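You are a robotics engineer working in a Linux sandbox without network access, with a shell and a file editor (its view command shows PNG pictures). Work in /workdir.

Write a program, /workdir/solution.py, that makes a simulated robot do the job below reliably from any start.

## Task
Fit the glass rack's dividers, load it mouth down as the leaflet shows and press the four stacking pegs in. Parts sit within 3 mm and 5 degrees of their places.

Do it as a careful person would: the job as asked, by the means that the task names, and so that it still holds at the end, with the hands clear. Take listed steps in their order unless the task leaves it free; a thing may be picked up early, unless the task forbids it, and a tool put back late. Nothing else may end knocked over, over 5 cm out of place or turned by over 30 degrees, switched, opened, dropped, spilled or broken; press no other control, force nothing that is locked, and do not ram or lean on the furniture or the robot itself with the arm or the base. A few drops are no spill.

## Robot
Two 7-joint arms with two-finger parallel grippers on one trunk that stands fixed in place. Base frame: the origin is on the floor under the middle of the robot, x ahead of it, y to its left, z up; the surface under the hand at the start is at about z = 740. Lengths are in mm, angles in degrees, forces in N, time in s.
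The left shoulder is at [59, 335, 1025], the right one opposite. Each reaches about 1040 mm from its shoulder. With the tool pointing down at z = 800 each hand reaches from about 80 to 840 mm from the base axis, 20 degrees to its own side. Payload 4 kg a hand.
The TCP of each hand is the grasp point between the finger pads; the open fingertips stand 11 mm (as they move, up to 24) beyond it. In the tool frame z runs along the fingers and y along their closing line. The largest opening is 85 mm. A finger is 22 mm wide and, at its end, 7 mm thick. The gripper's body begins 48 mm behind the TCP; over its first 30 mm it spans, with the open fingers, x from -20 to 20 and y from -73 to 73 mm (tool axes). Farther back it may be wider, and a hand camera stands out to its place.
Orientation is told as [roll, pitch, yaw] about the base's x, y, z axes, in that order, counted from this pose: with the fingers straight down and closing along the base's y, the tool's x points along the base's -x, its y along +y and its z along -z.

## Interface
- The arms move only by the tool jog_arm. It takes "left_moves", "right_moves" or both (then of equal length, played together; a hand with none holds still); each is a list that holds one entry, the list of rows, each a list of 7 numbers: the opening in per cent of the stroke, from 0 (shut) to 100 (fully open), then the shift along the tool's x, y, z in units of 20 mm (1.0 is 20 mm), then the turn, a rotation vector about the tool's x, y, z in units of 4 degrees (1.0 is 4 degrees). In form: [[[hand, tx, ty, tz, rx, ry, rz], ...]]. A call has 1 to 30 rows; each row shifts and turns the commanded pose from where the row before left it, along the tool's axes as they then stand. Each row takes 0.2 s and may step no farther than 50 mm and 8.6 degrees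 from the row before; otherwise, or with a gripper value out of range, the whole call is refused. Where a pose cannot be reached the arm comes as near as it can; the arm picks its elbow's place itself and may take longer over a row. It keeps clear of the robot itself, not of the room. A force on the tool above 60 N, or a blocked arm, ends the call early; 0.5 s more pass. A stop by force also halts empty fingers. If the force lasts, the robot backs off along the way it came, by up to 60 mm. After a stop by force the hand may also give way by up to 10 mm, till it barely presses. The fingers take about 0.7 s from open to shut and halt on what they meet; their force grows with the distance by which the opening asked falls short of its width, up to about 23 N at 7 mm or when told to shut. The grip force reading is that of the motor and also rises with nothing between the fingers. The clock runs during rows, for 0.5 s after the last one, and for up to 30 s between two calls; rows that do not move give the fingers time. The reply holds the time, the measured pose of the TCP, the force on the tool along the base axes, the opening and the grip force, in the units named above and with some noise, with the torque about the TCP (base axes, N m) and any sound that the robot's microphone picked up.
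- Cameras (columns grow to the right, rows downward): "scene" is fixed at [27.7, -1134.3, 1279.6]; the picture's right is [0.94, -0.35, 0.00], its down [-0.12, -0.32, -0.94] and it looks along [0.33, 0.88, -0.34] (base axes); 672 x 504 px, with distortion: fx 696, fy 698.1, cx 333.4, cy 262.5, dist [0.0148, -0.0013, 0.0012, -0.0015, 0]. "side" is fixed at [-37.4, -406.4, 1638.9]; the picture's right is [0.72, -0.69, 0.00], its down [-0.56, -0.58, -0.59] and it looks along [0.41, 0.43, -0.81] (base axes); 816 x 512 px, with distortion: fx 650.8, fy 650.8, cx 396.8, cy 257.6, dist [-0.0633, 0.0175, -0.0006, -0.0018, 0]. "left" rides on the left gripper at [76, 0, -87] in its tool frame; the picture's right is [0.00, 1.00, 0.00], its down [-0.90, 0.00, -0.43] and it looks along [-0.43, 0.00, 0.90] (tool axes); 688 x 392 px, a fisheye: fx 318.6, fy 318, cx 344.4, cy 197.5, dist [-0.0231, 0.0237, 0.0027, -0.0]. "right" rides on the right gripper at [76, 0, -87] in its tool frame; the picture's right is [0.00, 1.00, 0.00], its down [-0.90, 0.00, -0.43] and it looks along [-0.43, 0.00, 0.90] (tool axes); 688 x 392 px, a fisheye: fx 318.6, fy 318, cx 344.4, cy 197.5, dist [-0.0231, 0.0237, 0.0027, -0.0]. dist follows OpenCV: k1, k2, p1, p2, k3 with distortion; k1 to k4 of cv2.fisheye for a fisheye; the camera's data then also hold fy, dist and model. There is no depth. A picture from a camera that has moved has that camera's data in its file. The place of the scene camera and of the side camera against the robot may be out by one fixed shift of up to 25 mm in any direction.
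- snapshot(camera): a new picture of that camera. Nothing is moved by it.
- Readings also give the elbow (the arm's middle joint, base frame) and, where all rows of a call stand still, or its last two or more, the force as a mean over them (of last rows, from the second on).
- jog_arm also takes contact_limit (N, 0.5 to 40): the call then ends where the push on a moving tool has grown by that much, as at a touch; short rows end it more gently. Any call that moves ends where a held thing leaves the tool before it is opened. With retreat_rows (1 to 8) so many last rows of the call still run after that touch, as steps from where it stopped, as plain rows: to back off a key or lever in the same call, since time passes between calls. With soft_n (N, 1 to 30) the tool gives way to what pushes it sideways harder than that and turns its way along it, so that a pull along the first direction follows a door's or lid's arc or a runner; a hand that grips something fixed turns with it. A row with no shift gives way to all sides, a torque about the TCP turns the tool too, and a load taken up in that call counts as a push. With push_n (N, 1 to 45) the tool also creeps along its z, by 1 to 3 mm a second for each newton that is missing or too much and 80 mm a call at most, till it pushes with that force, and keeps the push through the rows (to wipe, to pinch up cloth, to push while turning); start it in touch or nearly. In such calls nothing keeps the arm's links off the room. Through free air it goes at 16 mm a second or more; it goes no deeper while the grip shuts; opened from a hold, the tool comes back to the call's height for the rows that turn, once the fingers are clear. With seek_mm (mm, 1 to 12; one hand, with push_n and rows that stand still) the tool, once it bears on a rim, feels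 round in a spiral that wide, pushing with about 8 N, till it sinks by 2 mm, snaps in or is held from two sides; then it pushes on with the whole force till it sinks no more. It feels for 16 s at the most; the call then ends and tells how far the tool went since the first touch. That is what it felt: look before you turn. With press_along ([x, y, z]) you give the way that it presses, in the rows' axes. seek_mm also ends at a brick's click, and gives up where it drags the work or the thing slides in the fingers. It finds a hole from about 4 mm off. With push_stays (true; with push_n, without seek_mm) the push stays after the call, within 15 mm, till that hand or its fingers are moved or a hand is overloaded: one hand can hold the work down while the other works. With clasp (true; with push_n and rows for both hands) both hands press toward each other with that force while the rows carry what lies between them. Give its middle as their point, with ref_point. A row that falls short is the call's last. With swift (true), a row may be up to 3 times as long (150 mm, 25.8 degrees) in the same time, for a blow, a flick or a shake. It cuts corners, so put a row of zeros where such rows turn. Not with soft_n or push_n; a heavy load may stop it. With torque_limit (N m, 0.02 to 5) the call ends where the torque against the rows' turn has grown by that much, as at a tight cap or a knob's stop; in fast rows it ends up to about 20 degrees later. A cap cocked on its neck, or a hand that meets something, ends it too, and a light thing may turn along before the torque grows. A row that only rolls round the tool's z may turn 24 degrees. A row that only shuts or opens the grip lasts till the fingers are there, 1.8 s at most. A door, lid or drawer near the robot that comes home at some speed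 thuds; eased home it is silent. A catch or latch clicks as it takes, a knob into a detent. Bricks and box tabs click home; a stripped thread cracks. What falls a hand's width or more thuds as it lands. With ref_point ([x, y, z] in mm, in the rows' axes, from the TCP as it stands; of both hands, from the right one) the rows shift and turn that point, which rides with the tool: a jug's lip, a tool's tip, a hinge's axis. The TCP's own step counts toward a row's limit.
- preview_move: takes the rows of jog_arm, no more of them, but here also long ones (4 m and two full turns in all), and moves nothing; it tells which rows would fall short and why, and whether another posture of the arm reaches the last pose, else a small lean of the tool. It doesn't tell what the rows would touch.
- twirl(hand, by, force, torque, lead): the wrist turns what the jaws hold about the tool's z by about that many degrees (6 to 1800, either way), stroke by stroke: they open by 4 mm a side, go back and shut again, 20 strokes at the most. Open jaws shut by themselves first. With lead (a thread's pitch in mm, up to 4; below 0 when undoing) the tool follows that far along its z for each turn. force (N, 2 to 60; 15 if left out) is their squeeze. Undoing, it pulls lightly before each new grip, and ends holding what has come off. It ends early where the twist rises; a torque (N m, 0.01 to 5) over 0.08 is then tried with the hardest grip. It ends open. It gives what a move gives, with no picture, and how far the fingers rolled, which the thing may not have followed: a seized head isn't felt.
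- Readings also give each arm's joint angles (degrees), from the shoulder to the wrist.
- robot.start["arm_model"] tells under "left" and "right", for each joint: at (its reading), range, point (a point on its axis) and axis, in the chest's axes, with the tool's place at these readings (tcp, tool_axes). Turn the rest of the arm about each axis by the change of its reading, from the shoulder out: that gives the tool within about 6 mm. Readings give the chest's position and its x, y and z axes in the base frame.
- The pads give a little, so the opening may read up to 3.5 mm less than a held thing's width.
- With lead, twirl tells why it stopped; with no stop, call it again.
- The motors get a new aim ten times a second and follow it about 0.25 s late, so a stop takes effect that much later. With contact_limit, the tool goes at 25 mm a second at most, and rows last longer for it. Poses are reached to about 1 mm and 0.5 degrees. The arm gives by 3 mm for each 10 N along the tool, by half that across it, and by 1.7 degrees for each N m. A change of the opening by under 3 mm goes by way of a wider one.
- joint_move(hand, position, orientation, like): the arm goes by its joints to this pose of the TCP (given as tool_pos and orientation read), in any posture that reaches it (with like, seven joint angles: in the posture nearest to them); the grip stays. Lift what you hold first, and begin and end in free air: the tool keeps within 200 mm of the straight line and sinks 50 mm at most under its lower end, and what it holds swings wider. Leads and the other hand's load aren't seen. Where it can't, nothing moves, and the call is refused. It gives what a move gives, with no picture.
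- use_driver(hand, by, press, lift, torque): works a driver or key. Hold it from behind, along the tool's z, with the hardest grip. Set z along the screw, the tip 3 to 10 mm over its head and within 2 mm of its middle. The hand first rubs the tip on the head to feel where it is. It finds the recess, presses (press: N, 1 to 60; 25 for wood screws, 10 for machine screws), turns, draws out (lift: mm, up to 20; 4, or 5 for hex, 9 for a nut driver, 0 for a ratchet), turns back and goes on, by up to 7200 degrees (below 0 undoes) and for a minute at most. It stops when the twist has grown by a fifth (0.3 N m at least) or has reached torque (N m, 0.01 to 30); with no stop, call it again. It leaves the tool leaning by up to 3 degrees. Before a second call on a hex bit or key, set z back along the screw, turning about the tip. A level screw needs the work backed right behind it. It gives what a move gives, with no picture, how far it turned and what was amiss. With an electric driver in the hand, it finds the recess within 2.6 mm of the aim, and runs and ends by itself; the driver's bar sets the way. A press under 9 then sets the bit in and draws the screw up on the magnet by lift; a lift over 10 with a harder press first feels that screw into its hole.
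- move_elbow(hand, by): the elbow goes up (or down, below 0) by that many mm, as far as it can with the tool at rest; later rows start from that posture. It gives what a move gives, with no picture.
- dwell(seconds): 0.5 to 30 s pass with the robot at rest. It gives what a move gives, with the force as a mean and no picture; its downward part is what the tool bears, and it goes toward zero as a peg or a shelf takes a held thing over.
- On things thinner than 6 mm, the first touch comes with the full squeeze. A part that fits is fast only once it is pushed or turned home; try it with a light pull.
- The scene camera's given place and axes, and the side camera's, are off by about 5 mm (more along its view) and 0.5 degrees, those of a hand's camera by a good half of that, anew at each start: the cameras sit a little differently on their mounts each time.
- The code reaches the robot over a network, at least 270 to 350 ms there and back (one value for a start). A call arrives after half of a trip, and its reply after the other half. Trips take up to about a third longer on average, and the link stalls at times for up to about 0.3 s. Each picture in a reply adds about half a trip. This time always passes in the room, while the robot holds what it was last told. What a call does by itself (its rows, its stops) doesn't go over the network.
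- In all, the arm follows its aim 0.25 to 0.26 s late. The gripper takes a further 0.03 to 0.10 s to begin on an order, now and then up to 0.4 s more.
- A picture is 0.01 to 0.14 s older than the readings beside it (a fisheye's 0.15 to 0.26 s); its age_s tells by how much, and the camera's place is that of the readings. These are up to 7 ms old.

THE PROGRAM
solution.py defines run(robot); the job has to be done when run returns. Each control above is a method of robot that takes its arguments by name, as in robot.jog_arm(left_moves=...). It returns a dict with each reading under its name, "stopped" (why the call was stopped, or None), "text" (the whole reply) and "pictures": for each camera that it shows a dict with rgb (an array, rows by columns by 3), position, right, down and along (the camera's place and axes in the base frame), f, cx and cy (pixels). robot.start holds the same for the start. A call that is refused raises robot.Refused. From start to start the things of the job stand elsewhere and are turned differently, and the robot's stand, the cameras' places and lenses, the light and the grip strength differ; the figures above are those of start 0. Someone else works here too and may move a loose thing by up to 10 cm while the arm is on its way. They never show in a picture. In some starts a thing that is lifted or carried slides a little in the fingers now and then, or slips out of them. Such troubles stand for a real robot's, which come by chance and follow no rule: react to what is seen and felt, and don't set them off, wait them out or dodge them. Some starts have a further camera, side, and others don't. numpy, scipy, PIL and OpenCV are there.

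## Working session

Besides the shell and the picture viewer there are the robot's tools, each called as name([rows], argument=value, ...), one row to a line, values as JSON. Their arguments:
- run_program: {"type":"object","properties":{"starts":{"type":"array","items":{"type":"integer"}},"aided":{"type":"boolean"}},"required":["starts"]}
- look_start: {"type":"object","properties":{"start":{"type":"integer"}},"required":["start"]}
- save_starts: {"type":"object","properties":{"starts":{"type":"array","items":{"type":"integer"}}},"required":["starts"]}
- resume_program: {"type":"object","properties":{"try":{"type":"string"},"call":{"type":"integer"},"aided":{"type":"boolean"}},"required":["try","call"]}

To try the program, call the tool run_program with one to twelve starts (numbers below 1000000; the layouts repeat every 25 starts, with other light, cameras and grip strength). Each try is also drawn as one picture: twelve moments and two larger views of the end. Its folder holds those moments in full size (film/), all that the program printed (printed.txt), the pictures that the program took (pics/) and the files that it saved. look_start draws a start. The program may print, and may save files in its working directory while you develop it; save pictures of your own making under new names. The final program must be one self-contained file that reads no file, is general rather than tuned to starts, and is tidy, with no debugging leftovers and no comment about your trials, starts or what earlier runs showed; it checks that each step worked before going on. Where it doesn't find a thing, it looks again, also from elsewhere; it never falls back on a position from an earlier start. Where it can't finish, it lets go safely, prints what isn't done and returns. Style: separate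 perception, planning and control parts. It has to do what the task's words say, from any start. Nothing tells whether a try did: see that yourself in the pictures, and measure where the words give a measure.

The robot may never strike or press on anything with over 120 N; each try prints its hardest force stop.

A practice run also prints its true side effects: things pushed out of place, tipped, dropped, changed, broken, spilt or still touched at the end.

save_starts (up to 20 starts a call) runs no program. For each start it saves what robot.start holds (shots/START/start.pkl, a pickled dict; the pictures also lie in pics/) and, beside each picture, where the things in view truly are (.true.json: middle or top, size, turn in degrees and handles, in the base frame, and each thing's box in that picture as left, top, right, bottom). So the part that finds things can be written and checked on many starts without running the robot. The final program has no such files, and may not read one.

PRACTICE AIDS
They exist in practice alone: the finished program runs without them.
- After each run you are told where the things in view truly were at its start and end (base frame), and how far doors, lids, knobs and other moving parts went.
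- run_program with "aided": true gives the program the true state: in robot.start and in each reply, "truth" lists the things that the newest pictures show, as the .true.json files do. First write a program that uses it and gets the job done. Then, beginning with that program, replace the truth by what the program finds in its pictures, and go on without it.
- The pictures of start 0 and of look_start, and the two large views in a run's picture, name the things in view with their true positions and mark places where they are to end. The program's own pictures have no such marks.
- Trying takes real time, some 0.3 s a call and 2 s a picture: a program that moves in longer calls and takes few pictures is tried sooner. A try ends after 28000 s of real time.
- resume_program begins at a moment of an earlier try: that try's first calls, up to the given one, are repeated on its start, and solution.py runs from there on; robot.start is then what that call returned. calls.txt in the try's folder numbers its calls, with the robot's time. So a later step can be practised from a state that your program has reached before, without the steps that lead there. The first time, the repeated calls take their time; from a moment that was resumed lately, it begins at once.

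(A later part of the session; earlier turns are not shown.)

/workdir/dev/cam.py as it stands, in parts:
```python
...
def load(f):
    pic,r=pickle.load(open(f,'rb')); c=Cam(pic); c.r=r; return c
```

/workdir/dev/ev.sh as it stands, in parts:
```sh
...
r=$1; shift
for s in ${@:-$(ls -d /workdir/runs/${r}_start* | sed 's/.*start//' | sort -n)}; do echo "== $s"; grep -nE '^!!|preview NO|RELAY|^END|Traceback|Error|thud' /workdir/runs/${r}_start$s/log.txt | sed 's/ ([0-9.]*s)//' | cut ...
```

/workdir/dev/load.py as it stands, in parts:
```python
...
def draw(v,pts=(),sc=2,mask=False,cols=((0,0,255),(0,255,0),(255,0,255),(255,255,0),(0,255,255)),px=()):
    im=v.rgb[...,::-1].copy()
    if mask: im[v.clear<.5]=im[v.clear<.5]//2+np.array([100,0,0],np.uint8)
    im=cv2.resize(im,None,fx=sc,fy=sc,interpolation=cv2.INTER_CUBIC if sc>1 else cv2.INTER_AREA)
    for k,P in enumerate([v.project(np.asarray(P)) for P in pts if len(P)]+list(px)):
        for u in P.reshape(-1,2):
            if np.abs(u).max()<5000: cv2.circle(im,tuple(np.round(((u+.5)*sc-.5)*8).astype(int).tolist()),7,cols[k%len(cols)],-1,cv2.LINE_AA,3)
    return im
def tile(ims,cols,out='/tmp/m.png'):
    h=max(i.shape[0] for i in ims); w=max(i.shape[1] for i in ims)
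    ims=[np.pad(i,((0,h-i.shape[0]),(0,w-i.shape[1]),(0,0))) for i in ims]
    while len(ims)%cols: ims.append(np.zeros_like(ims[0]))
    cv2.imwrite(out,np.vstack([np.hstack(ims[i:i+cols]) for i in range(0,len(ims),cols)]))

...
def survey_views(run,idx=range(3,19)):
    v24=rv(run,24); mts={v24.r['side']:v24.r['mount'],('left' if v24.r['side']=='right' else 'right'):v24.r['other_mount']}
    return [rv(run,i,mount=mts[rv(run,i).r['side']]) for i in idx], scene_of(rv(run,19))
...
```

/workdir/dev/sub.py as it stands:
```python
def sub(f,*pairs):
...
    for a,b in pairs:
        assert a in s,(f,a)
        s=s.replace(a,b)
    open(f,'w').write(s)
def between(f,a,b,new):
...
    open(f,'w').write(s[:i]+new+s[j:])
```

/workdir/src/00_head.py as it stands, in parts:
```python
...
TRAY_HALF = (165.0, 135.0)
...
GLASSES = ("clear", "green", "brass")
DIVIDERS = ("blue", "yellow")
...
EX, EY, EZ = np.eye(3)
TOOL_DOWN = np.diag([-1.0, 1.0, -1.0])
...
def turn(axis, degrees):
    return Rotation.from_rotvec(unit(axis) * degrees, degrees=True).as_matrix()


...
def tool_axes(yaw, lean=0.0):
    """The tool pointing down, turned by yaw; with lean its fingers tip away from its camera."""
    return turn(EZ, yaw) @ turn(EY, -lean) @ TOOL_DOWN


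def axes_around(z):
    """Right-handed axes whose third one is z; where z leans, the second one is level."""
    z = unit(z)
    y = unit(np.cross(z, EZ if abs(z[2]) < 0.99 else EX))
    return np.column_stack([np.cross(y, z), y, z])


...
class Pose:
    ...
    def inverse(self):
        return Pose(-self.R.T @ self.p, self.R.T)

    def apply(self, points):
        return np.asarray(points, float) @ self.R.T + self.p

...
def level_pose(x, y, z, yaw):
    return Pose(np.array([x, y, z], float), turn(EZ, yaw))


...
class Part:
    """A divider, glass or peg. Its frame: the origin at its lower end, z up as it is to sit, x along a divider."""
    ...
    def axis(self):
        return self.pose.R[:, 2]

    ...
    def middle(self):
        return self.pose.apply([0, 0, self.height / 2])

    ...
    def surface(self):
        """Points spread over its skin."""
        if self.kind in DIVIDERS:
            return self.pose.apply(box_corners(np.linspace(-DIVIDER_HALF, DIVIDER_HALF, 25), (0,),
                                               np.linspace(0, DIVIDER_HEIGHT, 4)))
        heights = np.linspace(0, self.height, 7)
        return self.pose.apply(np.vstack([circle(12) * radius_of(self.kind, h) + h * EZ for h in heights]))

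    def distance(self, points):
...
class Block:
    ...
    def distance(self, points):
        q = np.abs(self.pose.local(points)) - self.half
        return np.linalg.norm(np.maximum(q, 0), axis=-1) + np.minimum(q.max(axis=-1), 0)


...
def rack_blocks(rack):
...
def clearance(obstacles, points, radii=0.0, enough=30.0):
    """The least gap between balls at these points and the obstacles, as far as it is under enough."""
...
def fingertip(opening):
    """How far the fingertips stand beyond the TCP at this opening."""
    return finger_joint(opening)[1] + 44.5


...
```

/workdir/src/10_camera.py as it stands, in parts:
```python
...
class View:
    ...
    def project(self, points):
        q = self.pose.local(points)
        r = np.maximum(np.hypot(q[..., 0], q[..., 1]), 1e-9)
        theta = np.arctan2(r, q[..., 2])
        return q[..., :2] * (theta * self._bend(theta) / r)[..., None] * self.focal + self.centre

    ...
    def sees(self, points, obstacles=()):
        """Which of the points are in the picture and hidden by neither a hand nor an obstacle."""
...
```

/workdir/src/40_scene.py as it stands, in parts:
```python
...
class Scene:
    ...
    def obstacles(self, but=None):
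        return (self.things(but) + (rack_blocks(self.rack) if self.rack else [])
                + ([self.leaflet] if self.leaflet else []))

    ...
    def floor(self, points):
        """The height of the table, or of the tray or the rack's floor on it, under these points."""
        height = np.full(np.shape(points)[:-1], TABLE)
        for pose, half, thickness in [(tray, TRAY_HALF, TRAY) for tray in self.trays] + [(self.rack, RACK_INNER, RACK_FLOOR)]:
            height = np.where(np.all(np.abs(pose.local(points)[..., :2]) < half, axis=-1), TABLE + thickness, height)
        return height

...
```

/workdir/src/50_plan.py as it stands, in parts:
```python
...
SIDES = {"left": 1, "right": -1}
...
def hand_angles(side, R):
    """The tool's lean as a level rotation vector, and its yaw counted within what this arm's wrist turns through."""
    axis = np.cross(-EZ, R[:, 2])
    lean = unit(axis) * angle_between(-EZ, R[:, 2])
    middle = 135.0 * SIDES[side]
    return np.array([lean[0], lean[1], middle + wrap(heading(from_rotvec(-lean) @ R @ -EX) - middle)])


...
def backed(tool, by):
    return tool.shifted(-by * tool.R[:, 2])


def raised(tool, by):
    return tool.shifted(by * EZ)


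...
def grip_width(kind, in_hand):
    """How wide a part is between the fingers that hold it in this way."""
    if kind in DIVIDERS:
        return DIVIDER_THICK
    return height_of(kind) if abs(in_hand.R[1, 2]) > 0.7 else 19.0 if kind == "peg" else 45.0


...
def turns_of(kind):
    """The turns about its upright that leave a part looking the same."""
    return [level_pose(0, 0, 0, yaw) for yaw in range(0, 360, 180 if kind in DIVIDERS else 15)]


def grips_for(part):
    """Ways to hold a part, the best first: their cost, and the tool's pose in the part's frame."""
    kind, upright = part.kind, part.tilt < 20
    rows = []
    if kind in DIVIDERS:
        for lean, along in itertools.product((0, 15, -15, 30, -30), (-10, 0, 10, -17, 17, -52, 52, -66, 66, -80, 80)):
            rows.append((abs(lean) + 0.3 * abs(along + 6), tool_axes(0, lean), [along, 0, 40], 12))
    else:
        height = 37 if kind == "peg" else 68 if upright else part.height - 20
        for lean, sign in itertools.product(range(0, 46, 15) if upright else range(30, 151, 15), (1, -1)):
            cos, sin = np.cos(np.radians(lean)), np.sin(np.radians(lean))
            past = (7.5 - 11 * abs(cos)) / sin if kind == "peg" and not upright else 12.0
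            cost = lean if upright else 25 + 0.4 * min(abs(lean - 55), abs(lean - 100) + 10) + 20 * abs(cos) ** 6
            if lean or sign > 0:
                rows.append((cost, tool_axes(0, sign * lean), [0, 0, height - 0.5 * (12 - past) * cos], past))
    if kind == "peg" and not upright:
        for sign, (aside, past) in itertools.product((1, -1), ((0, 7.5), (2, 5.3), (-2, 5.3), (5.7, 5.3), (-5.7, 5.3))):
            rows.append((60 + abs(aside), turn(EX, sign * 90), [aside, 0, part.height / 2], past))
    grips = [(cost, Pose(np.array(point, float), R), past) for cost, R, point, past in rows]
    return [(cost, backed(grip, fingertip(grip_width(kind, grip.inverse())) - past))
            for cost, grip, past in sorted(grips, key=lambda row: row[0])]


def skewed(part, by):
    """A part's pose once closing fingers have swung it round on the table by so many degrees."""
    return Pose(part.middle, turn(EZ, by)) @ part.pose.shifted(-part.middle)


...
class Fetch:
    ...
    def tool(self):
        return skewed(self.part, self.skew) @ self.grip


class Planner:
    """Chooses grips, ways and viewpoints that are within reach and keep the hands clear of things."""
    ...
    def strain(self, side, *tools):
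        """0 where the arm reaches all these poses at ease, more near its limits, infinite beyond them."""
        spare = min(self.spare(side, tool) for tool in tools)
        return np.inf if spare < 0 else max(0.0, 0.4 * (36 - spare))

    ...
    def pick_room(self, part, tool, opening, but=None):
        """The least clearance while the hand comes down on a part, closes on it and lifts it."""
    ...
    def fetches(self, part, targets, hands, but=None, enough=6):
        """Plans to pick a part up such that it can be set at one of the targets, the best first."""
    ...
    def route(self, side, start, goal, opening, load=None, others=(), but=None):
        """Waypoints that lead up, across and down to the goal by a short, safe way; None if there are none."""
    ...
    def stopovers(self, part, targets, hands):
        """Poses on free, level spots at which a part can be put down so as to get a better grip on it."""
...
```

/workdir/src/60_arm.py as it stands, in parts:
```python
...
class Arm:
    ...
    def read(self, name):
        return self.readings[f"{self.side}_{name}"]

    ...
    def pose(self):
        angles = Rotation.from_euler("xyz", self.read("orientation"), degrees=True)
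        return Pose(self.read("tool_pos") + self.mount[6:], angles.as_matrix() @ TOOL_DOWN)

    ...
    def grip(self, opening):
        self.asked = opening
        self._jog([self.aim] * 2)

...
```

```bash
cd /workdir; cat src/30_parts.py
```

```text
# ---- Dividers, glasses and pegs

def round_edges(kind, bases, axes, eye, count):
    """The edges of a round part in many poses, as seen from the eye.

    Gives points, tangents, the way out, whether each lies on the outline and whether it can be seen.
    """
    outline = np.array(OUTLINE[kind])
    axes = np.broadcast_to(axes, bases.shape)[:, None]
    to_eye = eye - bases[:, None]
    eye_h = np.sum(to_eye * axes, axis=2, keepdims=True)
    eye_r = np.maximum(np.linalg.norm(to_eye - eye_h * axes, axis=2, keepdims=True), 1e-6)
    front = (to_eye - eye_h * axes) / eye_r
    side = np.cross(axes, front)
    faces = [(0.0, -1.0)] + [unit([dh, -dr]) for dh, dr in np.diff(outline, axis=0)] + [(0.0, 1.0)]
    pieces = []

    def add(h, r, cos, sin, tangent, out, on_outline, seen):
        shape = np.broadcast_shapes(np.shape(h), cos.shape, eye_h.shape)[:2]
        share = (PIN - h) / np.maximum(eye_h - h, 1e-6)
        crossing = np.hypot(r * cos + share * (eye_r - r * cos), r * sin * (1 - share))
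        behind_head = (kind == "peg") & (h < PIN) & (eye_h > PIN) & (crossing < outline[:, 1].max() + 0.7)
        vectors = bases[:, None] + h * axes + r * (cos * front + sin * side), tangent, out
        pieces.append([np.broadcast_to(v, (*shape, 3)) for v in vectors]
                      + [np.broadcast_to(flag, (*shape, 1))[..., 0] for flag in (on_outline, seen & ~behind_head)])

    for k, (h, r) in enumerate(outline):
        if r < outline[:, 1].max() and k + 1 < len(outline) and outline[k + 1, 0] == h:
            continue
        cos, sin = circle(max(12, round(count * r / 25))).T[:2, None, :, None]
        below, above = (n[0] * (eye_r * cos - r) + n[1] * (eye_h - h) > 0 for n in faces[k:k + 2])
        normal = np.add(faces[k], faces[k + 1])
        add(h, r, cos, sin, cos * side - sin * front, normal[0] * (cos * front + sin * side) + normal[1] * axes,
            below ^ above, below | above if k == len(outline) - 1 and kind in GLASSES else below ^ above)
    for (h0, r0), (h1, r1) in zip(outline, outline[1:]):
        if h1 - h0 > 8:
            slope = (r1 - r0) / (h1 - h0)
            h = np.linspace(h0 + 2, h1 - 2, max(3, round(count * (h1 - h0) / 160)))[None, :, None]
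            graze = (r0 + slope * (eye_h - h0)) / eye_r
            cos = np.clip(graze, -1, 1)
            for sin in (np.sqrt(1 - cos * cos), -np.sqrt(1 - cos * cos)):
                out = cos * front + sin * side
                add(h, r0 + slope * (h - h0), cos, sin, axes + slope * out, out, True, np.abs(graze) < 0.97)
    return [np.concatenate(column, axis=1) for column in zip(*pieces)]


def divider_edges(kind, pose, eye):
    """Like round_edges, for one divider. The corners on its slotted side are chamfered."""
    half = np.array([DIVIDER_HALF, DIVIDER_THICK / 2, DIVIDER_HEIGHT / 2])
    eye = pose.local(eye) - half * EZ
    runs = (np.linspace(-88, 88, 36), np.array([-0.4, 0.0, 0.4] * 3), np.linspace(-22, 22, 12))
    rows = []
    for along, run in enumerate(runs):
        for signs in itertools.product((-1, 1), repeat=2):
            normals = np.delete(np.eye(3), along, axis=0) * np.array(signs)[:, None]
            out = normals.sum(axis=0)
            first, second = normals @ (eye - out * half) > 0
            shown = first != second and (along != 1 or out[2] > 0)
            corner = out * half
            if along == 1 and (out[2] > 0) == (kind == "blue"):
                corner -= DIVIDER_CHAMFER * normals[int(out @ (eye - corner) > 0) ^ int(first)]
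            rows += [(corner + s * np.eye(3)[along] + half * EZ, np.eye(3)[along], out, shown) for s in run]
    points, tangents, out, shown = (np.array(column) for column in zip(*rows))
    return pose.apply(points), tangents @ pose.R.T, out @ pose.R.T, shown, shown


def part_edges(part, eye):
    if part.kind in DIVIDERS:
        return divider_edges(part.kind, part.pose, eye)
    return [a[0] for a in round_edges(part.kind, part.pose.p[None], part.axis, eye, 90 if part.kind == "peg" else 56)]


def part_matches(view, part, reach, obstacles):
    """A part's edge points found in a view: points, pixels, normals; and how many were sought."""
    points, tangents, out, on_outline, seen = part_edges(part, view.pose.p)
    sought = seen & (on_outline | (part.kind == "clear"))
    sought[sought] = view.sees(points[sought], obstacles)
    points = points[sought]
    pixels, normals = view.normals(points, tangents[sought], out[sought])
    if part.kind == "clear":
        offset, found = view.edge_offsets(view.grey, pixels, normals, reach, 0, 2.0)
        doubled = np.column_stack([normals[:, 0] ** 2 - normals[:, 1] ** 2, 2 * normals[:, 0] * normals[:, 1]])
        found &= np.sum(view.sample(view.grain, pixels + offset[:, None] * normals) * doubled, axis=1) > 0.15
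    else:
        sure, amount = view.tint(part.kind)
        image, least = (sure, 0.15) if reach > 3 else (amount, 6.0)
        offset, found = view.edge_offsets(image, pixels, normals, reach, -1, least)
        found &= view.sample(sure, pixels + (offset[:, None] - 1.5) * normals) > 0.3
    return points[found], (pixels + offset[:, None] * normals)[found], normals[found], len(points)


def fit_part(views, part, spread, frame=None, obstacles=(), reaches=(10, 6, 4, 2.5, 2)):
    """Lays a part's edges on those of the views. Its fit becomes the share of them that lie right.

    spread tells how far it may shift (mm) and turn (degrees) from its pose, along and about the frame's axes.
    """
    frame = frame or Pose(part.middle, np.eye(3))
    obstacles = [obstacle for obstacle in obstacles if obstacle.distance(part.middle) < 160]
    stiffness = np.diag(0.6 / np.square(np.maximum(spread, 1e-3)))
    inside, state = frame.inverse() @ part.pose, np.zeros(6)

    def placed():
        return frame @ Pose(state[:3], from_rotvec(state[3:])) @ inside

    for reach in reaches:
        pose = placed()
        matches = [part_matches(view, Part(part.kind, pose), reach, obstacles) for view in views]
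        if sum(len(m[0]) for m in matches) < 8:
            return Part(part.kind, pose)
        for _ in range(4):
            moved, errors, slopes = placed() @ pose.inverse(), [], []
            for view, (points, pixels, normals, _) in zip(views, matches):
                points = moved.apply(points)
                probes = view.project(points + np.vstack([np.zeros(3), 0.1 * frame.R.T])[:, None])
                across = np.sum((probes - pixels) * normals, axis=2)
                pull = (across[1:] - across[0]).T / 0.1
                errors.append(across[0])
                slopes.append(np.hstack([pull, np.radians(np.cross(frame.local(points) - state[:3], pull))]))
            errors, slopes = np.concatenate(errors), np.vstack(slopes)
            weighted = slopes.T / (1 + (errors / (reach / 3.5)) ** 2) / 3
            state = state - np.linalg.solve(weighted @ slopes + stiffness, weighted @ errors + stiffness @ state)
    part = Part(part.kind, placed(), np.sum(np.abs(errors) < 1.0) / max(sum(m[3] for m in matches), 40))
    if part.kind == "clear":
        part.fit *= np.clip((veil_share(views, part, obstacles) - 0.3) / 0.3, 0, 1)
    return part


def veil_share(views, part, obstacles):
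    """How much of a clear glass's body shows its tint; faint edges alone are found on a bare table too."""
    points = part.middle + 0.7 * (part.surface() - part.middle)
    tints = [view.sample(view.tint("clear")[0], view.project(points))[view.sees(points, obstacles)] for view in views]
    return sum(map(np.sum, tints)) / max(sum(map(len, tints)), 10)


def colour_share(views, kind, points):
    """For each row of points, the share of those in view that show the kind's colour (or a glint)."""
    shown = seen = 0
    for view in views:
        pixels = view.project(points)
        clear = view.sample(view.clear, pixels) > 0.99
        glint = view.sample(view.rgb, pixels).min(axis=-1) > 235 if kind == "brass" else 0
        shown = shown + np.sum(np.maximum(view.sample(view.tint(kind)[0], pixels), 0.5 * glint) * clear, axis=-1)
        seen = seen + clear.sum(axis=-1)
    return shown / np.maximum(seen, points.shape[-2] / 2)


def core_points(kind, bases, axes):
    return bases[:, None] + np.linspace(0.35, 0.85, 4)[:, None] * height_of(kind) * axes[:, None]


def grain_along(view, points, tangents):
    """How well the view's edges run along the tangents at these points, from -1 to 1."""
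    pixels = view.project(points)
    u, v = np.moveaxis(unit(view.project(points + tangents) - pixels), -1, 0)
    grain = view.sample(cv2.GaussianBlur(view.grain, (0, 0), 1.6), pixels)
    return grain[..., 0] * (v * v - u * u) - grain[..., 1] * 2 * u * v


def outline_scores(views, kind, bases, axes):
    """How well the edges of the views run along those of a round part, for each of many poses."""
    total, count = np.zeros(len(bases)), np.zeros(len(bases))
    for view in views:
        rows = np.flatnonzero(view.sees(bases + axes * height_of(kind) / 2))
        for chunk in np.array_split(rows, 1 + len(rows) // 4000) if len(rows) else ():
            points, tangents, _, _, seen = round_edges(kind, bases[chunk], axes[chunk], view.pose.p, 18)
            total[chunk] += np.sum(seen * grain_along(view, points, tangents), axis=1)
            count[chunk] += seen.sum(axis=1)
    return total / (count + 25)


def round_guesses(views, kind, middles, axes, most):
    """The likeliest poses of a round part among all pairs of these middles and axes."""
    middles = middles[colour_share(views, kind, middles[:, None]) > 0.45]
    middles, axes = np.repeat(middles, len(axes), axis=0), np.tile(axes, (len(middles), 1))
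    bases = middles - axes * height_of(kind) / 2
    if not len(bases):
        return []
    scores = outline_scores(views, kind, bases, axes)
    scores += 0.5 * (colour_share(views, kind, core_points(kind, bases, axes)) - 0.7)
    guesses = []
    while len(guesses) < most and scores.max() > 0.1:
        best = scores.argmax()
        guesses.append(Pose(bases[best], axes_around(axes[best])))
        scores[(np.linalg.norm(middles - middles[best], axis=1) < 15) & (axes @ axes[best] > 0)] = 0
    return guesses


def divider_guesses(views, kind, floor):
    """Poses of dividers on edge that would explain the long patches of their colour."""
    guesses = []
    for view in views:
        mask = cv2.morphologyEx((view.tint(kind)[0] * view.clear > 0.5).astype(np.uint8), cv2.MORPH_CLOSE,
                                np.ones((5, 5), np.uint8))
        for contour in cv2.findContours(mask, cv2.RETR_EXTERNAL, cv2.CHAIN_APPROX_NONE)[0]:
            if len(contour) < 100:
                continue
            spots = view.on_level(contour[:, 0], TABLE + TRAY + DIVIDER_HEIGHT)
            spots = view.on_level(contour[:, 0], floor(spots.mean(axis=0)) + DIVIDER_HEIGHT)
            along = np.linalg.svd(spots - spots.mean(axis=0), full_matrices=False)[2][0]
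            across = np.cross(EZ, along)
            across *= np.sign(across @ (spots.mean(axis=0) - view.pose.p))
            a, b = np.percentile(spots @ along, (0.5, 99.5))
            if 0.6 < (b - a) / (2 * DIVIDER_HALF) < 1.4:
                far = np.percentile(spots @ across, 80) - DIVIDER_THICK / 2
                for middle in {a + DIVIDER_HALF, b - DIVIDER_HALF}:
                    foot = middle * along + far * across
                    guesses.append(level_pose(*foot[:2], floor(foot), heading(along)))
    return guesses


def level_grid(centre, reach, step, floor, height, taken):
    """Points of a grid at a height over the floor, without those at which something else is known to be."""
    points = box_corners(*(np.arange(c - r, c + r + 0.1, step) for c, r in zip(centre, np.broadcast_to(reach, 2))), (0,))
    points[:, 2] = floor(points) + height
    for obstacle in taken:
        points = points[obstacle.distance(points) > 5]
    return points


def distinct(parts):
    """Keeps the best fitting of all parts that claim the same room."""
    kept = []
    for part in sorted(parts, key=lambda p: -p.fit):
        if all(np.linalg.norm(part.middle - other.middle) > (14 if "peg" in (part.kind, other.kind) else 35)
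               for other in kept):
            kept.append(part)
    return kept


def find_standing(views, kind, centre, reach, floor, taken):
    """The parts of a kind that stand within reach of the centre; floor gives the height under any point."""
    if kind in DIVIDERS:
        guesses, spread = divider_guesses(views, kind, floor), (20, 20, 0.7, 1, 0.3, 5)
    else:
        middles = level_grid(centre, reach, 3.0 if kind == "peg" else 4.0, floor, height_of(kind) / 2, taken)
        guesses, spread = round_guesses(views, kind, middles, EZ[None], 8), (10, 10, 0.5, 0, 0, 0)
    reaches = (5, 3, 2, 2) if kind == "clear" else (8, 5, 4, 2.5, 2)
    return distinct(fit_part(views, Part(kind, pose), spread, Pose(pose.p, pose.R), reaches=reaches) for pose in guesses)


def find_lying(views, kind, centre, reach, floor, taken):
    """The round parts of a kind that lie on their side."""
    middles = level_grid(centre, reach, 3.0 if kind == "peg" else 5.0, floor, radius_of(kind, height_of(kind) / 2), taken)
    guesses = round_guesses(views, kind, middles, circle(24), 6)
    return distinct(fit_part(views, Part(kind, pose), (10, 10, 1, 3, 3, 10), reaches=(8, 5, 4, 2.5, 2)) for pose in guesses)


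def in_sight(views, part, obstacles):
    """Whether most of a part's outline would show in one of the views."""
    obstacles = [obstacle for obstacle in obstacles if obstacle.distance(part.middle) < 160]
    for view in views:
        points, _, _, on_outline, seen = part_edges(part, view.pose.p)
        points = points[on_outline & seen]
        if np.linalg.norm(part.middle - view.pose.p) < 480 and view.sees(points, obstacles).mean() > 0.6:
            return True
    return False


def refit(views, part, floor, obstacles):
    """Fits a part at rest anew, near the pose that it was known to have; what is on the floor stays on it."""
    gap = part.surface()[:, 2].min() - floor(part.middle)
    frame = Pose(part.middle, part.pose.R if part.kind in DIVIDERS and part.tilt < 5 else np.eye(3))
    if abs(gap) > 2.5:
        spread = (4, 4, 1.5 * len(views), 3, 3, 3)
    else:
        part = Part(part.kind, part.pose.shifted(-gap * EZ))
        spread = (4, 4, 0.4, *((2, 2, 4) if part.tilt >= 5 else (0.7, 0.2, 2) if part.kind in DIVIDERS else (0, 0, 0)))
    fits = [fit_part(views, part, spread, frame, obstacles, (4, 2.5, 2))]
    if fits[0].fit < SURE_FIT:
        fits.append(fit_part(views, part, spread, frame, obstacles, (10, 7, 4, 2.5, 2)))
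    return max(fits, key=lambda p: p.fit)


def fit_held(views, kind, tool, in_hand, obstacles):
    """Finds how a part sits in the fingers; it can have slid along them and swung about their closing line."""
    pads = Pose(tool.apply([0, 0, 10]), tool.R)
    best = None
    for x, z, swing in ((0, 0, 0), (0, 7, 0), (6, 3, 0), (-6, 3, 0), (0, 3, 9), (0, 3, -9), (0, 14, 0),
                        (12, 3, 0), (-12, 3, 0), (0, 3, 18), (0, 3, -18)):
        guess = pads @ Pose(np.array([x, 0, z]), turn(EY, swing)) @ pads.inverse() @ tool @ in_hand
        reaches = (4, 3, 2.5, 2) if best is None else (10, 7, 4, 2.5, 2)
        part = fit_part(views, Part(kind, guess), (3, 0.3, 3, 0.4, 3, 0.4), pads, obstacles, reaches)
        if best is None or part.fit > 1.25 * best.fit + 0.02:
            best = part
        if best.fit > SURE_FIT:
            break
    return Part(kind, tool.inverse() @ best.pose, best.fit)
```

```bash
cd /workdir; cat > /tmp/p.py <<'EOF'
exec(open('/workdir/dev/load.py').read())
# plan every peg of every layout offline, with the glasses seated
def setup(s):
    st=pickle.load(open(f'shots/{s%25}/start.pkl','rb'))
    S=pickle.load(open(f'/tmp/sc{s}.pkl','rb'))
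    S.stands=[p.pose.p for p in S.loose if p.kind in GLASSES]
    S.loose=[p for p in S.loose if p.kind=='peg']
    for pl in S.places:
        pl.filled=pl.pose if pl.kind!='peg' else None
    P=Planner(S,st); hands={sd:Pose(np.array([445,450*SIDES[sd],1030.]),TOOL_DOWN) for sd in SIDES}
    T=[S.rack@pl.pose for pl in S.places if pl.kind=='peg']
    return S,P,hands,T
if __name__=='__main__':
 for s in [int(a) for a in sys.argv[1:]]:
    S,P,hands,T=setup(s)
    print('==',s,'rack',S.rack.p[:2].round(),'leaflet',S.leaflet.pose.p[:2].round(),'trays',[t.p[:2].round() for t in S.trays])
    for part in S.loose:
        t=time.time(); F=P.fetches(part,T,hands); t1=time.time()-t
        if not F:
            so=P.stopovers(part,T,hands); F=P.fetches(part,so,hands); print('   relay',len(so),'axis',part.axis,'%.1f'%(time.time()-t),end='')
            if not F: print('  ',part.middle.round(),round(part.tilt),'NONE'); continue
        f=F[0]; t=time.time(); r1=P.route(f.side,hands[f.side],backed(f.tool,90),f.opening); r2=P.route(f.side,f.tool,raised(f.end,30),f.opening,Part('peg',f.grip.inverse()).surface(),(),part)
        print('  ',part.middle.round(),round(part.tilt),f.side,'c%.0f o%.0f sk%d'%(f.cost,f.opening,f.skew),hand_angles(f.side,f.tool.R).round(),hand_angles(f.side,f.end.R).round(),r1 and len(r1),r2 and len(r2),'%.1f %.1f'%(t1,time.time()-t))
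EOF
timeout 550 python3 /tmp/p.py 50 51 53 54 55 56 57 58 59 60 61
```

```text
== 50 rack [419.  -8.] leaflet [573.   2.] trays [array([405., 295.]), array([ 406., -296.])]
   [210. 251. 768.] 0 left c37 o40 sk0 [  8.  29. -15.] [ 11.  28. -21.] 3 3 0.7 0.1
   [322. 227. 754.] 88 left c62 o30 sk0 [ 23.  16. 129.] [ 37. -47. 219.] 3 3 5.1 0.9
   [274. 493. 767.] 0 left c5 o40 sk0 [0. 0. 0.] [ 0. -0. -6.] 3 3 0.3 1.2
   [560. 315. 772.] 0 left c-8 o40 sk0 [0. 0. 0.] [ 0. -0. -6.] 3 3 0.2 0.5
== 51 rack [560.   0.] leaflet [717.  14.] trays [array([557., 313.]), array([ 546., -278.])]
   [510. 477. 767.] 0 left c-6 o40 sk0 [ 0. -0.  0.] [ 0. -0.  0.] 3 4 0.2 0.8
   [797. 342. 767.] 0 left c7 o40 sk0 [ -0. -15.   0.] [ -7. -13. -30.] 3 4 0.2 0.3
   [372.  69. 768.] 0 left c-6 o40 sk0 [-0.  0.  0.] [ 0. -0.  0.] 3 3 0.2 0.2
   [395. -94. 768.] 0 right c-6 o40 sk0 [0. 0. 0.] [ 0. -0.  0.] 3 3 0.2 0.1
== 53 rack [461.  57.] leaflet [621.  58.] trays [array([469., 359.]), array([ 447., -232.])]
   [313. 364. 772.] 0 left c9 o40 sk0 [ 0. -0. -0.] [ 0. -0. -1.] 3 3 0.4 0.9
   [394. 362. 772.] 0 left c-4 o40 sk0 [ 0. -0.  0.] [ 0. -0. -1.] 3 3 0.5 1.0
   [444. 486. 771.] 0 left c-6 o40 sk0 [0. 0. 0.] [ 0. -0. -1.] 3 3 0.2 1.2
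   [305. 147. 767.] 0 left c1 o40 sk0 [-0.  0. -0.] [ 0. -0. -1.] 3 3 0.2 0.7
== 54 rack [566. -98.] leaflet [722. -98.] trays [array([554., 195.]), array([ 555., -396.])]
   [491. 185. 772.] 0 left c-4 o40 sk0 [ 0. -0.  0.] [ 0. -0. -5.] 3 3 0.2 0.1
   relay 15 axis [ 0.99 -0.12 -0.01] 2.7   [760. 202. 750.] 91 left c31 o40 sk0 [ -2. -14. 173.] [-13.  -8. 120.] 3 4 1.0 1.4
   [387.  17. 767.] 0 left c-4 o40 sk0 [-0.  0. -0.] [ 0. -0. -5.] 3 4 0.2 0.3
   [ 398. -164.  768.] 0 right c0 o40 sk0 [0. 0. 0.] [ 0. -0. -5.] 3 3 0.2 0.1
== 55 rack [567. -52.] leaflet [725. -46.] trays [array([568., 253.]), array([ 556., -339.])]
   [435. 376. 772.] 0 left c-9 o40 sk0 [0. 0. 0.] [ 0. -0. -1.] 3 4 0.2 0.3
   [418. 205. 772.] 0 left c-9 o40 sk0 [0. 0. 0.] [ 0. -0. -1.] 3 4 0.2 0.2
   [569.  93. 768.] 0 left c-5 o40 sk0 [ 0. -0. 60.] [ 0. -0. 59.] 3 4 0.5 0.5
   relay 15 axis [-0.93 -0.36  0.  ] 2.8   [846. 209. 750.] 90 left c67 o76 sk0 [-42. -16. 111.] [-45.   0.  90.] 3 4 0.7 1.6
== 56 rack [521.  43.] leaflet [668.  50.] trays [array([505., 346.]), array([ 505., -246.])]
   [429. 445. 771.] 0 left c-3 o40 sk0 [ 0. -0.  0.] [ 0. -0. -1.] 3 4 0.3 0.3
   [736. 366. 767.] 0 left c-1 o40 sk0 [0. 0. 0.] [ 0. -0. -1.] 3 3 0.2 0.8
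   [317. 382. 768.] 0 left c16 o40 sk0 [ 0. 15.  0.] [ 0. 15. -1.] 3 4 0.3 0.2
   [359. 124. 767.] 0 left c-3 o40 sk0 [-0.  0. -0.] [ 0. -0. -1.] 3 3 0.2 0.1
== 57 rack [432. -46.] leaflet [672. -50.] trays [array([505., 246.]), array([ 506., -345.])]
   [303. 168. 768.] 0 left c2 o40 sk0 [0. 0. 0.] [ 0. -0. -4.] 3 4 0.5 0.4
   [348. 149. 772.] 0 left c-6 o40 sk0 [-0.  0.  0.] [ 0. -0. -4.] 3 3 0.5 0.4
   [625.  46. 767.] 0 left c-7 o40 sk0 [-0. -0. -0.] [ 0. -0. -4.] 3 3 0.3 0.5
   [519. 368. 771.] 0 left c-7 o40 sk0 [ 0.  0. -0.] [ 0. -0. -4.] 3 3 0.2 0.9
== 58 rack [463.  98.] leaflet [667. 100.] trays [array([506., 396.]), array([ 506., -195.])]
   [370. 393. 772.] 0 left c2 o40 sk0 [ 0. -0.  0.] [ 0. -0.  4.] 3 3 0.3 1.0
   [416. 371. 772.] 0 left c-4 o40 sk0 [-0.  0.  0.] [ 0. -0.  4.] 3 3 0.4 0.9
   [312. 531. 768.] 0 left c1 o40 sk0 [0. 0. 0.] [ 0. -0.  4.] 3 3 0.3 1.0
   [514. 572. 767.] 0 left c-2 o40 sk0 [ 0. -0. 15.] [ 0. -0.  4.] 3 4 0.2 0.9
== 59 rack [524.  65.] leaflet [718.  50.] trays [array([556., 345.]), array([ 555., -246.])]
   [412. 432. 771.] 0 left c-2 o40 sk0 [0. 0. 0.] [ 0. -0.  1.] 3 4 0.3 0.3
   [757. 346. 767.] 0 left c9 o40 sk0 [-0. -0. -0.] [ 0. -0.  1.] 3 4 0.2 1.0
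   [471. 547. 767.] 0 left c-2 o40 sk0 [0. 0. 0.] [ 0. -0.  1.] 3 3 0.2 0.8
   [369. 423. 767.] 0 left c3 o40 sk0 [ 0.  0. -0.] [ 0. -0.  1.] 3 4 0.3 0.2
== 60 rack [507.  -4.] leaflet [672. -10.] trays [array([512., 286.]), array([ 506., -303.])]
   [342. -39. 767.] 0 right c-5 o40 sk0 [-0.  0.  0.] [ 0. -0.  6.] 3 3 0.2 0.2
   [326.  73. 767.] 0 left c-4 o40 sk0 [-0.  0.  0.] [ 0. -0.  6.] 3 3 0.2 0.1
   [441. 307. 772.] 0 left c-4 o40 sk0 [0. 0. 0.] [ 0. -0.  6.] 3 4 0.3 0.3
   relay 15 axis [ 1.   -0.01 -0.  ] 5.7   [711. 228. 750.] 90 NONE
== 61 rack [517.  15.] leaflet [721.   2.] trays [array([562., 300.]), array([ 556., -291.])]
   [718. 359. 771.] 0 left c-4 o40 sk0 [-0.  0.  0.] [ 0. -0.  1.] 3 3 0.2 1.0
   [820. 246. 767.] 0 left c60 o30 sk0 [-26. -15. 300.] [-29.  -8. 286.] 3 4 0.6 0.6
   [492. 273. 772.] 0 left c-4 o40 sk0 [-0. -0.  0.] [ 0. -0.  1.] 3 4 0.2 0.6
   [548. 345. 772.] 0 left c-4 o40 sk0 [ 0. -0.  0.] [ 0. -0.  1.] 3 4 0.2 1.0
```

```bash
cd /workdir; cat > /tmp/a.py <<'EOF'
exec(open('/workdir/dev/load.py').read())
S=pickle.load(open('/tmp/sc60.pkl','rb'))
print(S.leaflet.pose.p,S.leaflet.pose.yaw, S.trays[0].p,S.trays[0].yaw)
vs,old=survey_views('012_start60')
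P=np.array([711,228,750.])
ims=[]
for v in vs:
    if v.sees(P[None])[0]:
        u=v.project(P[None])[0]; print(v.pose.p,u)
        im=draw(v,[],sc=2); a=np.clip((u*2).astype(int)-[230,190],0,None); ims.append(im[a[1]:a[1]+380,a[0]:a[0]+460])
tile(ims[:6],3)
EOF
python3 /tmp/a.py; ls shots/10/pics
```

```text
[671.5 -10.  740. ] -1.0 [511.93 286.44 740.  ] -0.6728288185015222
[ 425.61  115.29 1047.53] [429.99 295.26]
[321.53  -6.71 988.99] [495.23 253.29]
[ 744.39  293.21 1079.72] [407.3   88.71]
[ 431.55 -123.41 1044.18] [573.98 277.98]
[330.5   -3.21 984.88] [496.85 251.  ]
000_left.json
000_left.png
000_right.json
000_right.png
000_scene.json
000_scene.png
000_side.json
000_side.png
```

View /tmp/m.png

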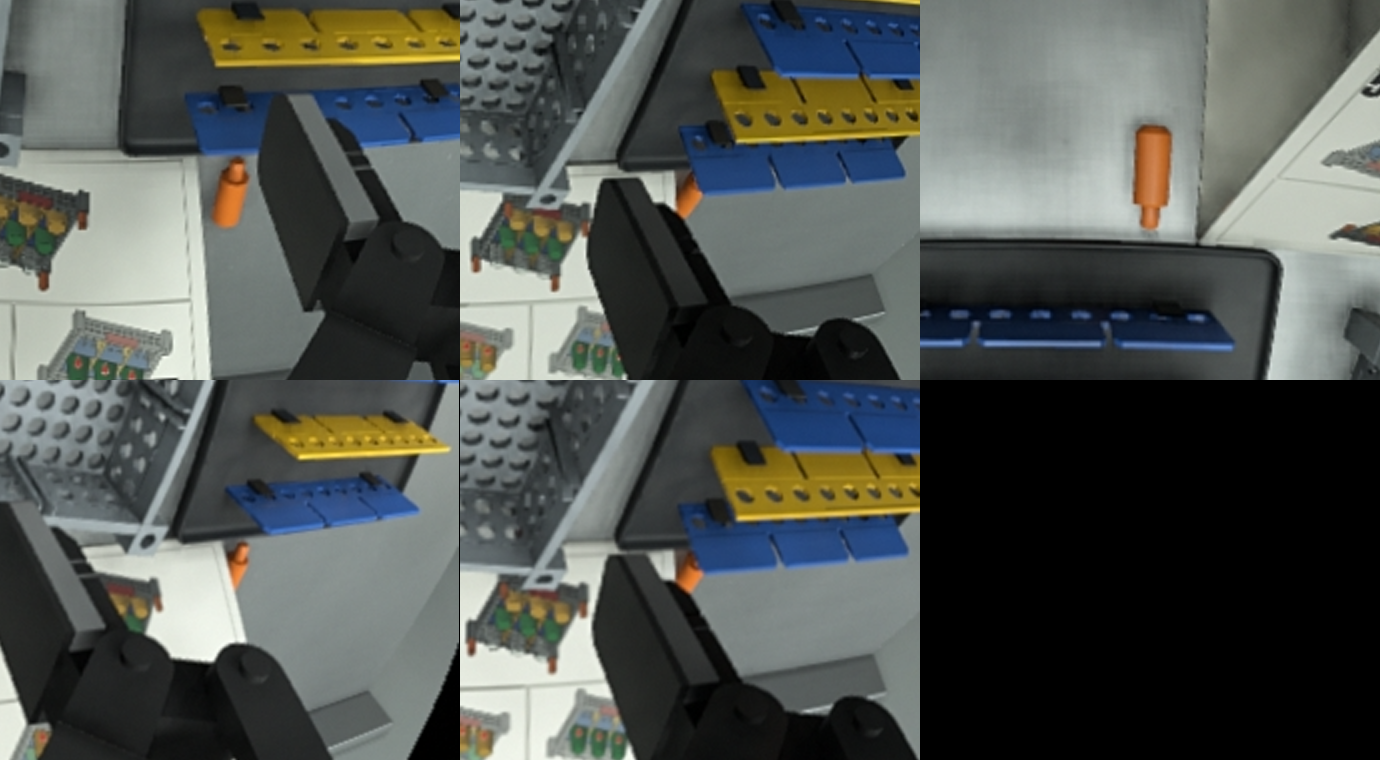

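```bash
cd /workdir; cat > /tmp/a.py <<'EOF'
exec(open('/tmp/p.py').read().split("if __name__")[0])
S,P,hands,T=setup(60)
part=[p for p in S.loose if p.tilt>20][0]
obst=S.obstacles(part)+S.fittings
res=[]
for height,lean,sign,past0 in itertools.product((8,14,20,28,37,46),range(45,151,15),(1,-1),(7.5,5.5,3.5)):
    cos,sin=np.cos(np.radians(lean)),np.sin(np.radians(lean))
    past=(past0-11*abs(cos))/sin
    g=Pose(np.array([0,0,height-0.5*(12-past)*cos]),tool_axes(0,sign*lean)); g=backed(g,fingertip(19)-past)
    for skew in (0,15,-15,30,-30):
        for spin in turns_of('peg'):
            tool=skewed(part,skew)@spin@g
            if tool.R[2,2]<-0.45 and abs(tool.R[2,1])<0.3:
                r=P.pick_room(part,tool,19+0.6*abs(skew)+6)
                if r>0: res.append((round(r,1),height,lean,sign,past0,skew,round(tool.R[2,1],2),round(P.strain('left',tool,backed(tool,90),raised(tool,90)),0)))
print(len(res))
for r in sorted(res,reverse=True)[:40]: print(*r)
EOF
time python3 /tmp/a.py
```

```text
33
2.1 37 135 -1 3.5 0 0.26 0.0
2.1 28 120 1 3.5 0 -0.26 0.0
2.1 28 120 -1 3.5 0 0.26 0.0
2.0 28 135 1 3.5 0 -0.26 1.0
2.0 28 135 -1 3.5 0 0.26 1.0
2.0 20 120 1 3.5 0 -0.26 0.0
2.0 20 120 -1 3.5 0 0.26 0.0
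2.0 14 120 1 3.5 0 -0.26 0.0
2.0 14 120 -1 3.5 0 0.26 0.0
2.0 14 105 1 3.5 0 -0.26 0.0
2.0 14 105 -1 3.5 0 0.26 0.0
1.9 20 135 1 3.5 0 -0.26 2.0
1.9 20 135 -1 3.5 0 0.26 2.0
1.9 8 105 1 3.5 0 -0.26 0.0
1.9 8 105 -1 3.5 0 0.26 0.0
1.8 14 135 1 3.5 0 -0.26 3.0
1.8 14 135 -1 3.5 0 0.26 3.0
1.6 8 120 1 3.5 0 -0.26 0.0
1.6 8 120 -1 3.5 0 0.26 0.0
1.3 20 105 1 3.5 0 -0.26 0.0
0.8 20 105 -1 3.5 0 0.26 0.0
0.6 46 45 1 3.5 30 0.0 inf
0.6 46 45 -1 3.5 30 -0.0 inf
0.6 20 150 -1 3.5 -30 -0.0 3.0
0.6 8 90 1 3.5 0 -0.26 0.0
0.4 8 135 1 3.5 0 -0.26 4.0
0.4 8 135 -1 3.5 0 0.26 4.0
0.2 37 135 1 3.5 0 -0.26 0.0
0.2 8 90 -1 3.5 0 0.26 0.0
0.1 46 45 1 5.5 30 0.0 inf
0.1 46 45 -1 5.5 30 -0.0 inf
0.0 8 135 1 5.5 -15 0.0 2.0
0.0 8 135 -1 5.5 -15 -0.0 2.0
real	0m6.528s
user	0m6.597s
sys	0m0.052s
```

```bash
cd /workdir; cat dev/sub.py; cat > /tmp/e.py <<'EOF'
exec(open('/workdir/dev/sub.py').read())
between('50_plan.py','def grips_for(part):','def skewed(part, by):','''def grips_for(part):
    """Ways to hold a part, the best first: their cost, and the tool's pose in the part's frame."""
    kind, upright = part.kind, part.tilt < 20
    rows = []
    if kind in DIVIDERS:
        for lean, along in itertools.product((0, 15, -15, 30, -30), (-10, 0, 10, -17, 17, -52, 52, -66, 66, -80, 80)):
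            rows.append((abs(lean) + 0.3 * abs(along + 6), tool_axes(0, lean), [along, 0, 40], 12))
    elif kind == "peg" and not upright:
        for lean, sign in itertools.product(range(30, 151, 15), (1, -1)):
            cos, sin = np.cos(np.radians(lean)), np.sin(np.radians(lean))
            for extra, height, depth in ((0, 37, 7.5), (45, 28, 3.5)):
                past = (depth - 11 * abs(cos)) / sin
                point = [0, 0, height - 0.5 * (12 - past) * cos]
                rows.append((extra + lying_cost(lean), tool_axes(0, sign * lean), point, past))
        for sign, (aside, past) in itertools.product((1, -1), ((0, 7.5), (2, 5.3), (-2, 5.3), (5.7, 5.3), (-5.7, 5.3))):
            rows.append((60 + abs(aside), turn(EX, sign * 90), [aside, 0, part.height / 2], past))
    else:
        height = 37 if kind == "peg" else 68 if upright else part.height - 20
        for lean in range(-45, 46, 15) if upright else [sign * a for a in range(30, 151, 15) for sign in (1, -1)]:
            rows.append((abs(lean) if upright else lying_cost(abs(lean)), tool_axes(0, lean), [0, 0, height], 12))
    grips = [(cost, Pose(np.array(point, float), R), past) for cost, R, point, past in rows]
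    return [(cost, backed(grip, fingertip(grip_width(kind, grip.inverse())) - past))
            for cost, grip, past in sorted(grips, key=lambda row: row[0])]


''')
sub('50_plan.py',('def grips_for(part):','''def lying_cost(lean):
    """The cost of taking a lying part with the fingers at this angle to its axis."""
    return 25 + 0.4 * min(abs(lean - 55), abs(lean - 100) + 10) + 20 * np.cos(np.radians(lean)) ** 6


def grips_for(part):'''))
EOF
python3 /tmp/e.py
cat > /tmp/cov.py <<'EOF'
exec(open('/tmp/p.py').read().split("if __name__")[0])
rng=np.random.default_rng(int(sys.argv[1]))
for n in range(int(sys.argv[2])):
    s=rng.choice([50,51,53,54,55,56,57,58,59,60,61]); S,P,hands,T=setup(s); S.loose=[]
    while 1:
        tr=S.trays[0]; e=rng.integers(4); f=tr@level_pose(0,0,0,90*e); h=TRAY_HALF if e%2==0 else TRAY_HALF[::-1]
        inside=rng.random()<0.3; sg=-1 if inside else 1
        base=f.apply([h[0]+(rng.uniform(2,20) if not inside else -4-rng.uniform(2,20)),rng.uniform(-h[1],h[1]),0]); ax=f.R@turn(EZ,rng.normal()*20)@EX*sg
        base[2]=S.floor(base+27*ax)+9.5
        part=Part('peg',Pose(base,axes_around(ax)))
        if clearance(S.obstacles()+S.fittings,part.surface())>0.5: break
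    S.loose=[part]; t=time.time()
    F=P.fetches(part,T,hands,enough=1); how='direct'
    if not F:
        so=P.stopovers(part,T,hands); F=P.fetches(part,so,hands,enough=1); how='relay' if F else 'NONE'
    print(s,how,part.middle.round(),ax.round(2),'leaf %.0f rack %.0f'%(S.leaflet.distance(part.surface()).min(),clearance(rack_blocks(S.rack),part.surface(),enough=200)),F and round(F[0].cost),'%.0fs'%(time.time()-t),flush=True)
EOF
(timeout 560 python3 /tmp/cov.py 1 60 > /tmp/cov1.txt &) ; timeout 560 python3 /tmp/cov.py 2 60 > /tmp/cov2.txt; sleep 5; cat /tmp/cov?.txt | awk '{print $2}' | sort | uniq -c; grep -h NONE /tmp/cov?.txt; python3 /tmp/p.py 60
```

```text
def sub(f,*pairs):
    f='/workdir/'+(f if '/' in f else 'src/'+f); s=open(f).read()
    for a,b in pairs:
        assert a in s,(f,a)
        s=s.replace(a,b)
    open(f,'w').write(s)
def between(f,a,b,new):
    f='/workdir/'+(f if '/' in f else 'src/'+f); s=open(f).read(); i=s.index(a); j=s.index(b,i) if b else len(s)
    open(f,'w').write(s[:i]+new+s[j:])
      3 NONE
     96 direct
      8 relay
59 NONE [414. 248. 754.] [-0.05  1.   -0.  ] leaf 291 rack 39 [] 12s
53 NONE [669. 287. 750.] [0.99 0.16 0.  ] leaf 6 rack 122 [] 7s
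60 NONE [708. 218. 750.] [0.95 0.31 0.  ] leaf 3 rack 119 [] 6s
== 60 rack [507.  -4.] leaflet [672. -10.] trays [array([512., 286.]), array([ 506., -303.])]
   [342. -39. 767.] 0 right c-5 o40 sk0 [-0.  0.  0.] [ 0. -0.  6.] 3 3 0.2 0.2
   [326.  73. 767.] 0 left c-4 o40 sk0 [-0.  0.  0.] [ 0. -0.  6.] 3 3 0.2 0.2
   [441. 307. 772.] 0 left c-4 o40 sk0 [0. 0. 0.] [ 0. -0.  6.] 3 4 0.2 0.3
   relay 15 axis [ 1.   -0.01 -0.  ] 7.5   [711. 228. 750.] 90 left c115 o25 sk0 [-14. -30. 184.] [-26. -15. 120.] 3 3 3.1 1.0
```

```bash
cd /workdir; cat dev/ev.sh; for s in 50 51 53 54 55 56 57 58 59 60 61; do echo "$s: noroute $(grep -c 'no route' runs/012_start$s/log.txt) untwist $(grep -c 'untwist' runs/012_start$s/log.txt) prevNO $(grep -c 'preview NO' runs/012_start$s/log.txt) time $(grep -o ' t[0-9.]* n' runs/012_start$s/log.txt | tail -1) calls $(wc -l < runs/012_start$s/calls.txt)"; grep -h SETBACK runs/012_start$s/log.txt | sed 's/.*: //' | sort | uniq -c; done
```

```text
#!/bin/bash
# ev.sh run [starts...] : the notable events of each start
r=$1; shift
for s in ${@:-$(ls -d /workdir/runs/${r}_start* | sed 's/.*start//' | sort -n)}; do echo "== $s"; grep -nE '^!!|preview NO|RELAY|^END|Traceback|Error|thud' /workdir/runs/${r}_start$s/log.txt | sed 's/ ([0-9.]*s)//' | cut -c1-${W:-170} | awk '{k=$0; sub(/^[0-9]*:/,"",k); if(k!=p) print; p=k}' | head -${N:-14}; done
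50: noroute 8 untwist 1 prevNO 0 time  t854.3 n calls 507
51: noroute 8 untwist 0 prevNO 0 time  t855.3 n calls 557
53: noroute 5 untwist 11 prevNO 0 time  t1159.0 n calls 713
     12 the rack is not to be seen where it was
54: noroute 3 untwist 25 prevNO 0 time  t471.5 n calls 291
     11 no tasting glass was found where a hand can take it
      4 the tasting glass or its neighbours are not where they were
55: noroute 15 untwist 1 prevNO 0 time  t824.5 n calls 510
      1 the yellow divider met something on its way in
56: noroute 3 untwist 0 prevNO 0 time  t799.9 n calls 508
      1 the stacking peg or its neighbours are not where they were
57: noroute 5 untwist 0 prevNO 0 time  t902.3 n calls 575
      1 the blue divider met something on its way in
58: noroute 3 untwist 12 prevNO 0 time  t1326.4 n calls 800
      1 the left hand did not get where it was sent
     12 the rack is not to be seen where it was
      2 the stacking peg met something on its way in
      1 the tasting glass is no longer under the hand
59: noroute 4 untwist 1 prevNO 0 time  t878.0 n calls 556
      1 the brass measure slipped out of the fingers
      1 the green beaker slipped out of the fingers
60: noroute 8 untwist 20 prevNO 0 time  t1183.5 n calls 734
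      1 no stacking peg was found where a hand can take it
      1 the green beaker slipped out of the fingers
      6 the stacking peg is no longer under the hand
      5 the stacking peg or its neighbours are not where they were
      2 the stacking peg slipped out of the fingers
      1 the tasting glass is no longer under the hand
61: noroute 9 untwist 10 prevNO 0 time  t1482.3 n calls 869
     12 the rack is not to be seen where it was
```

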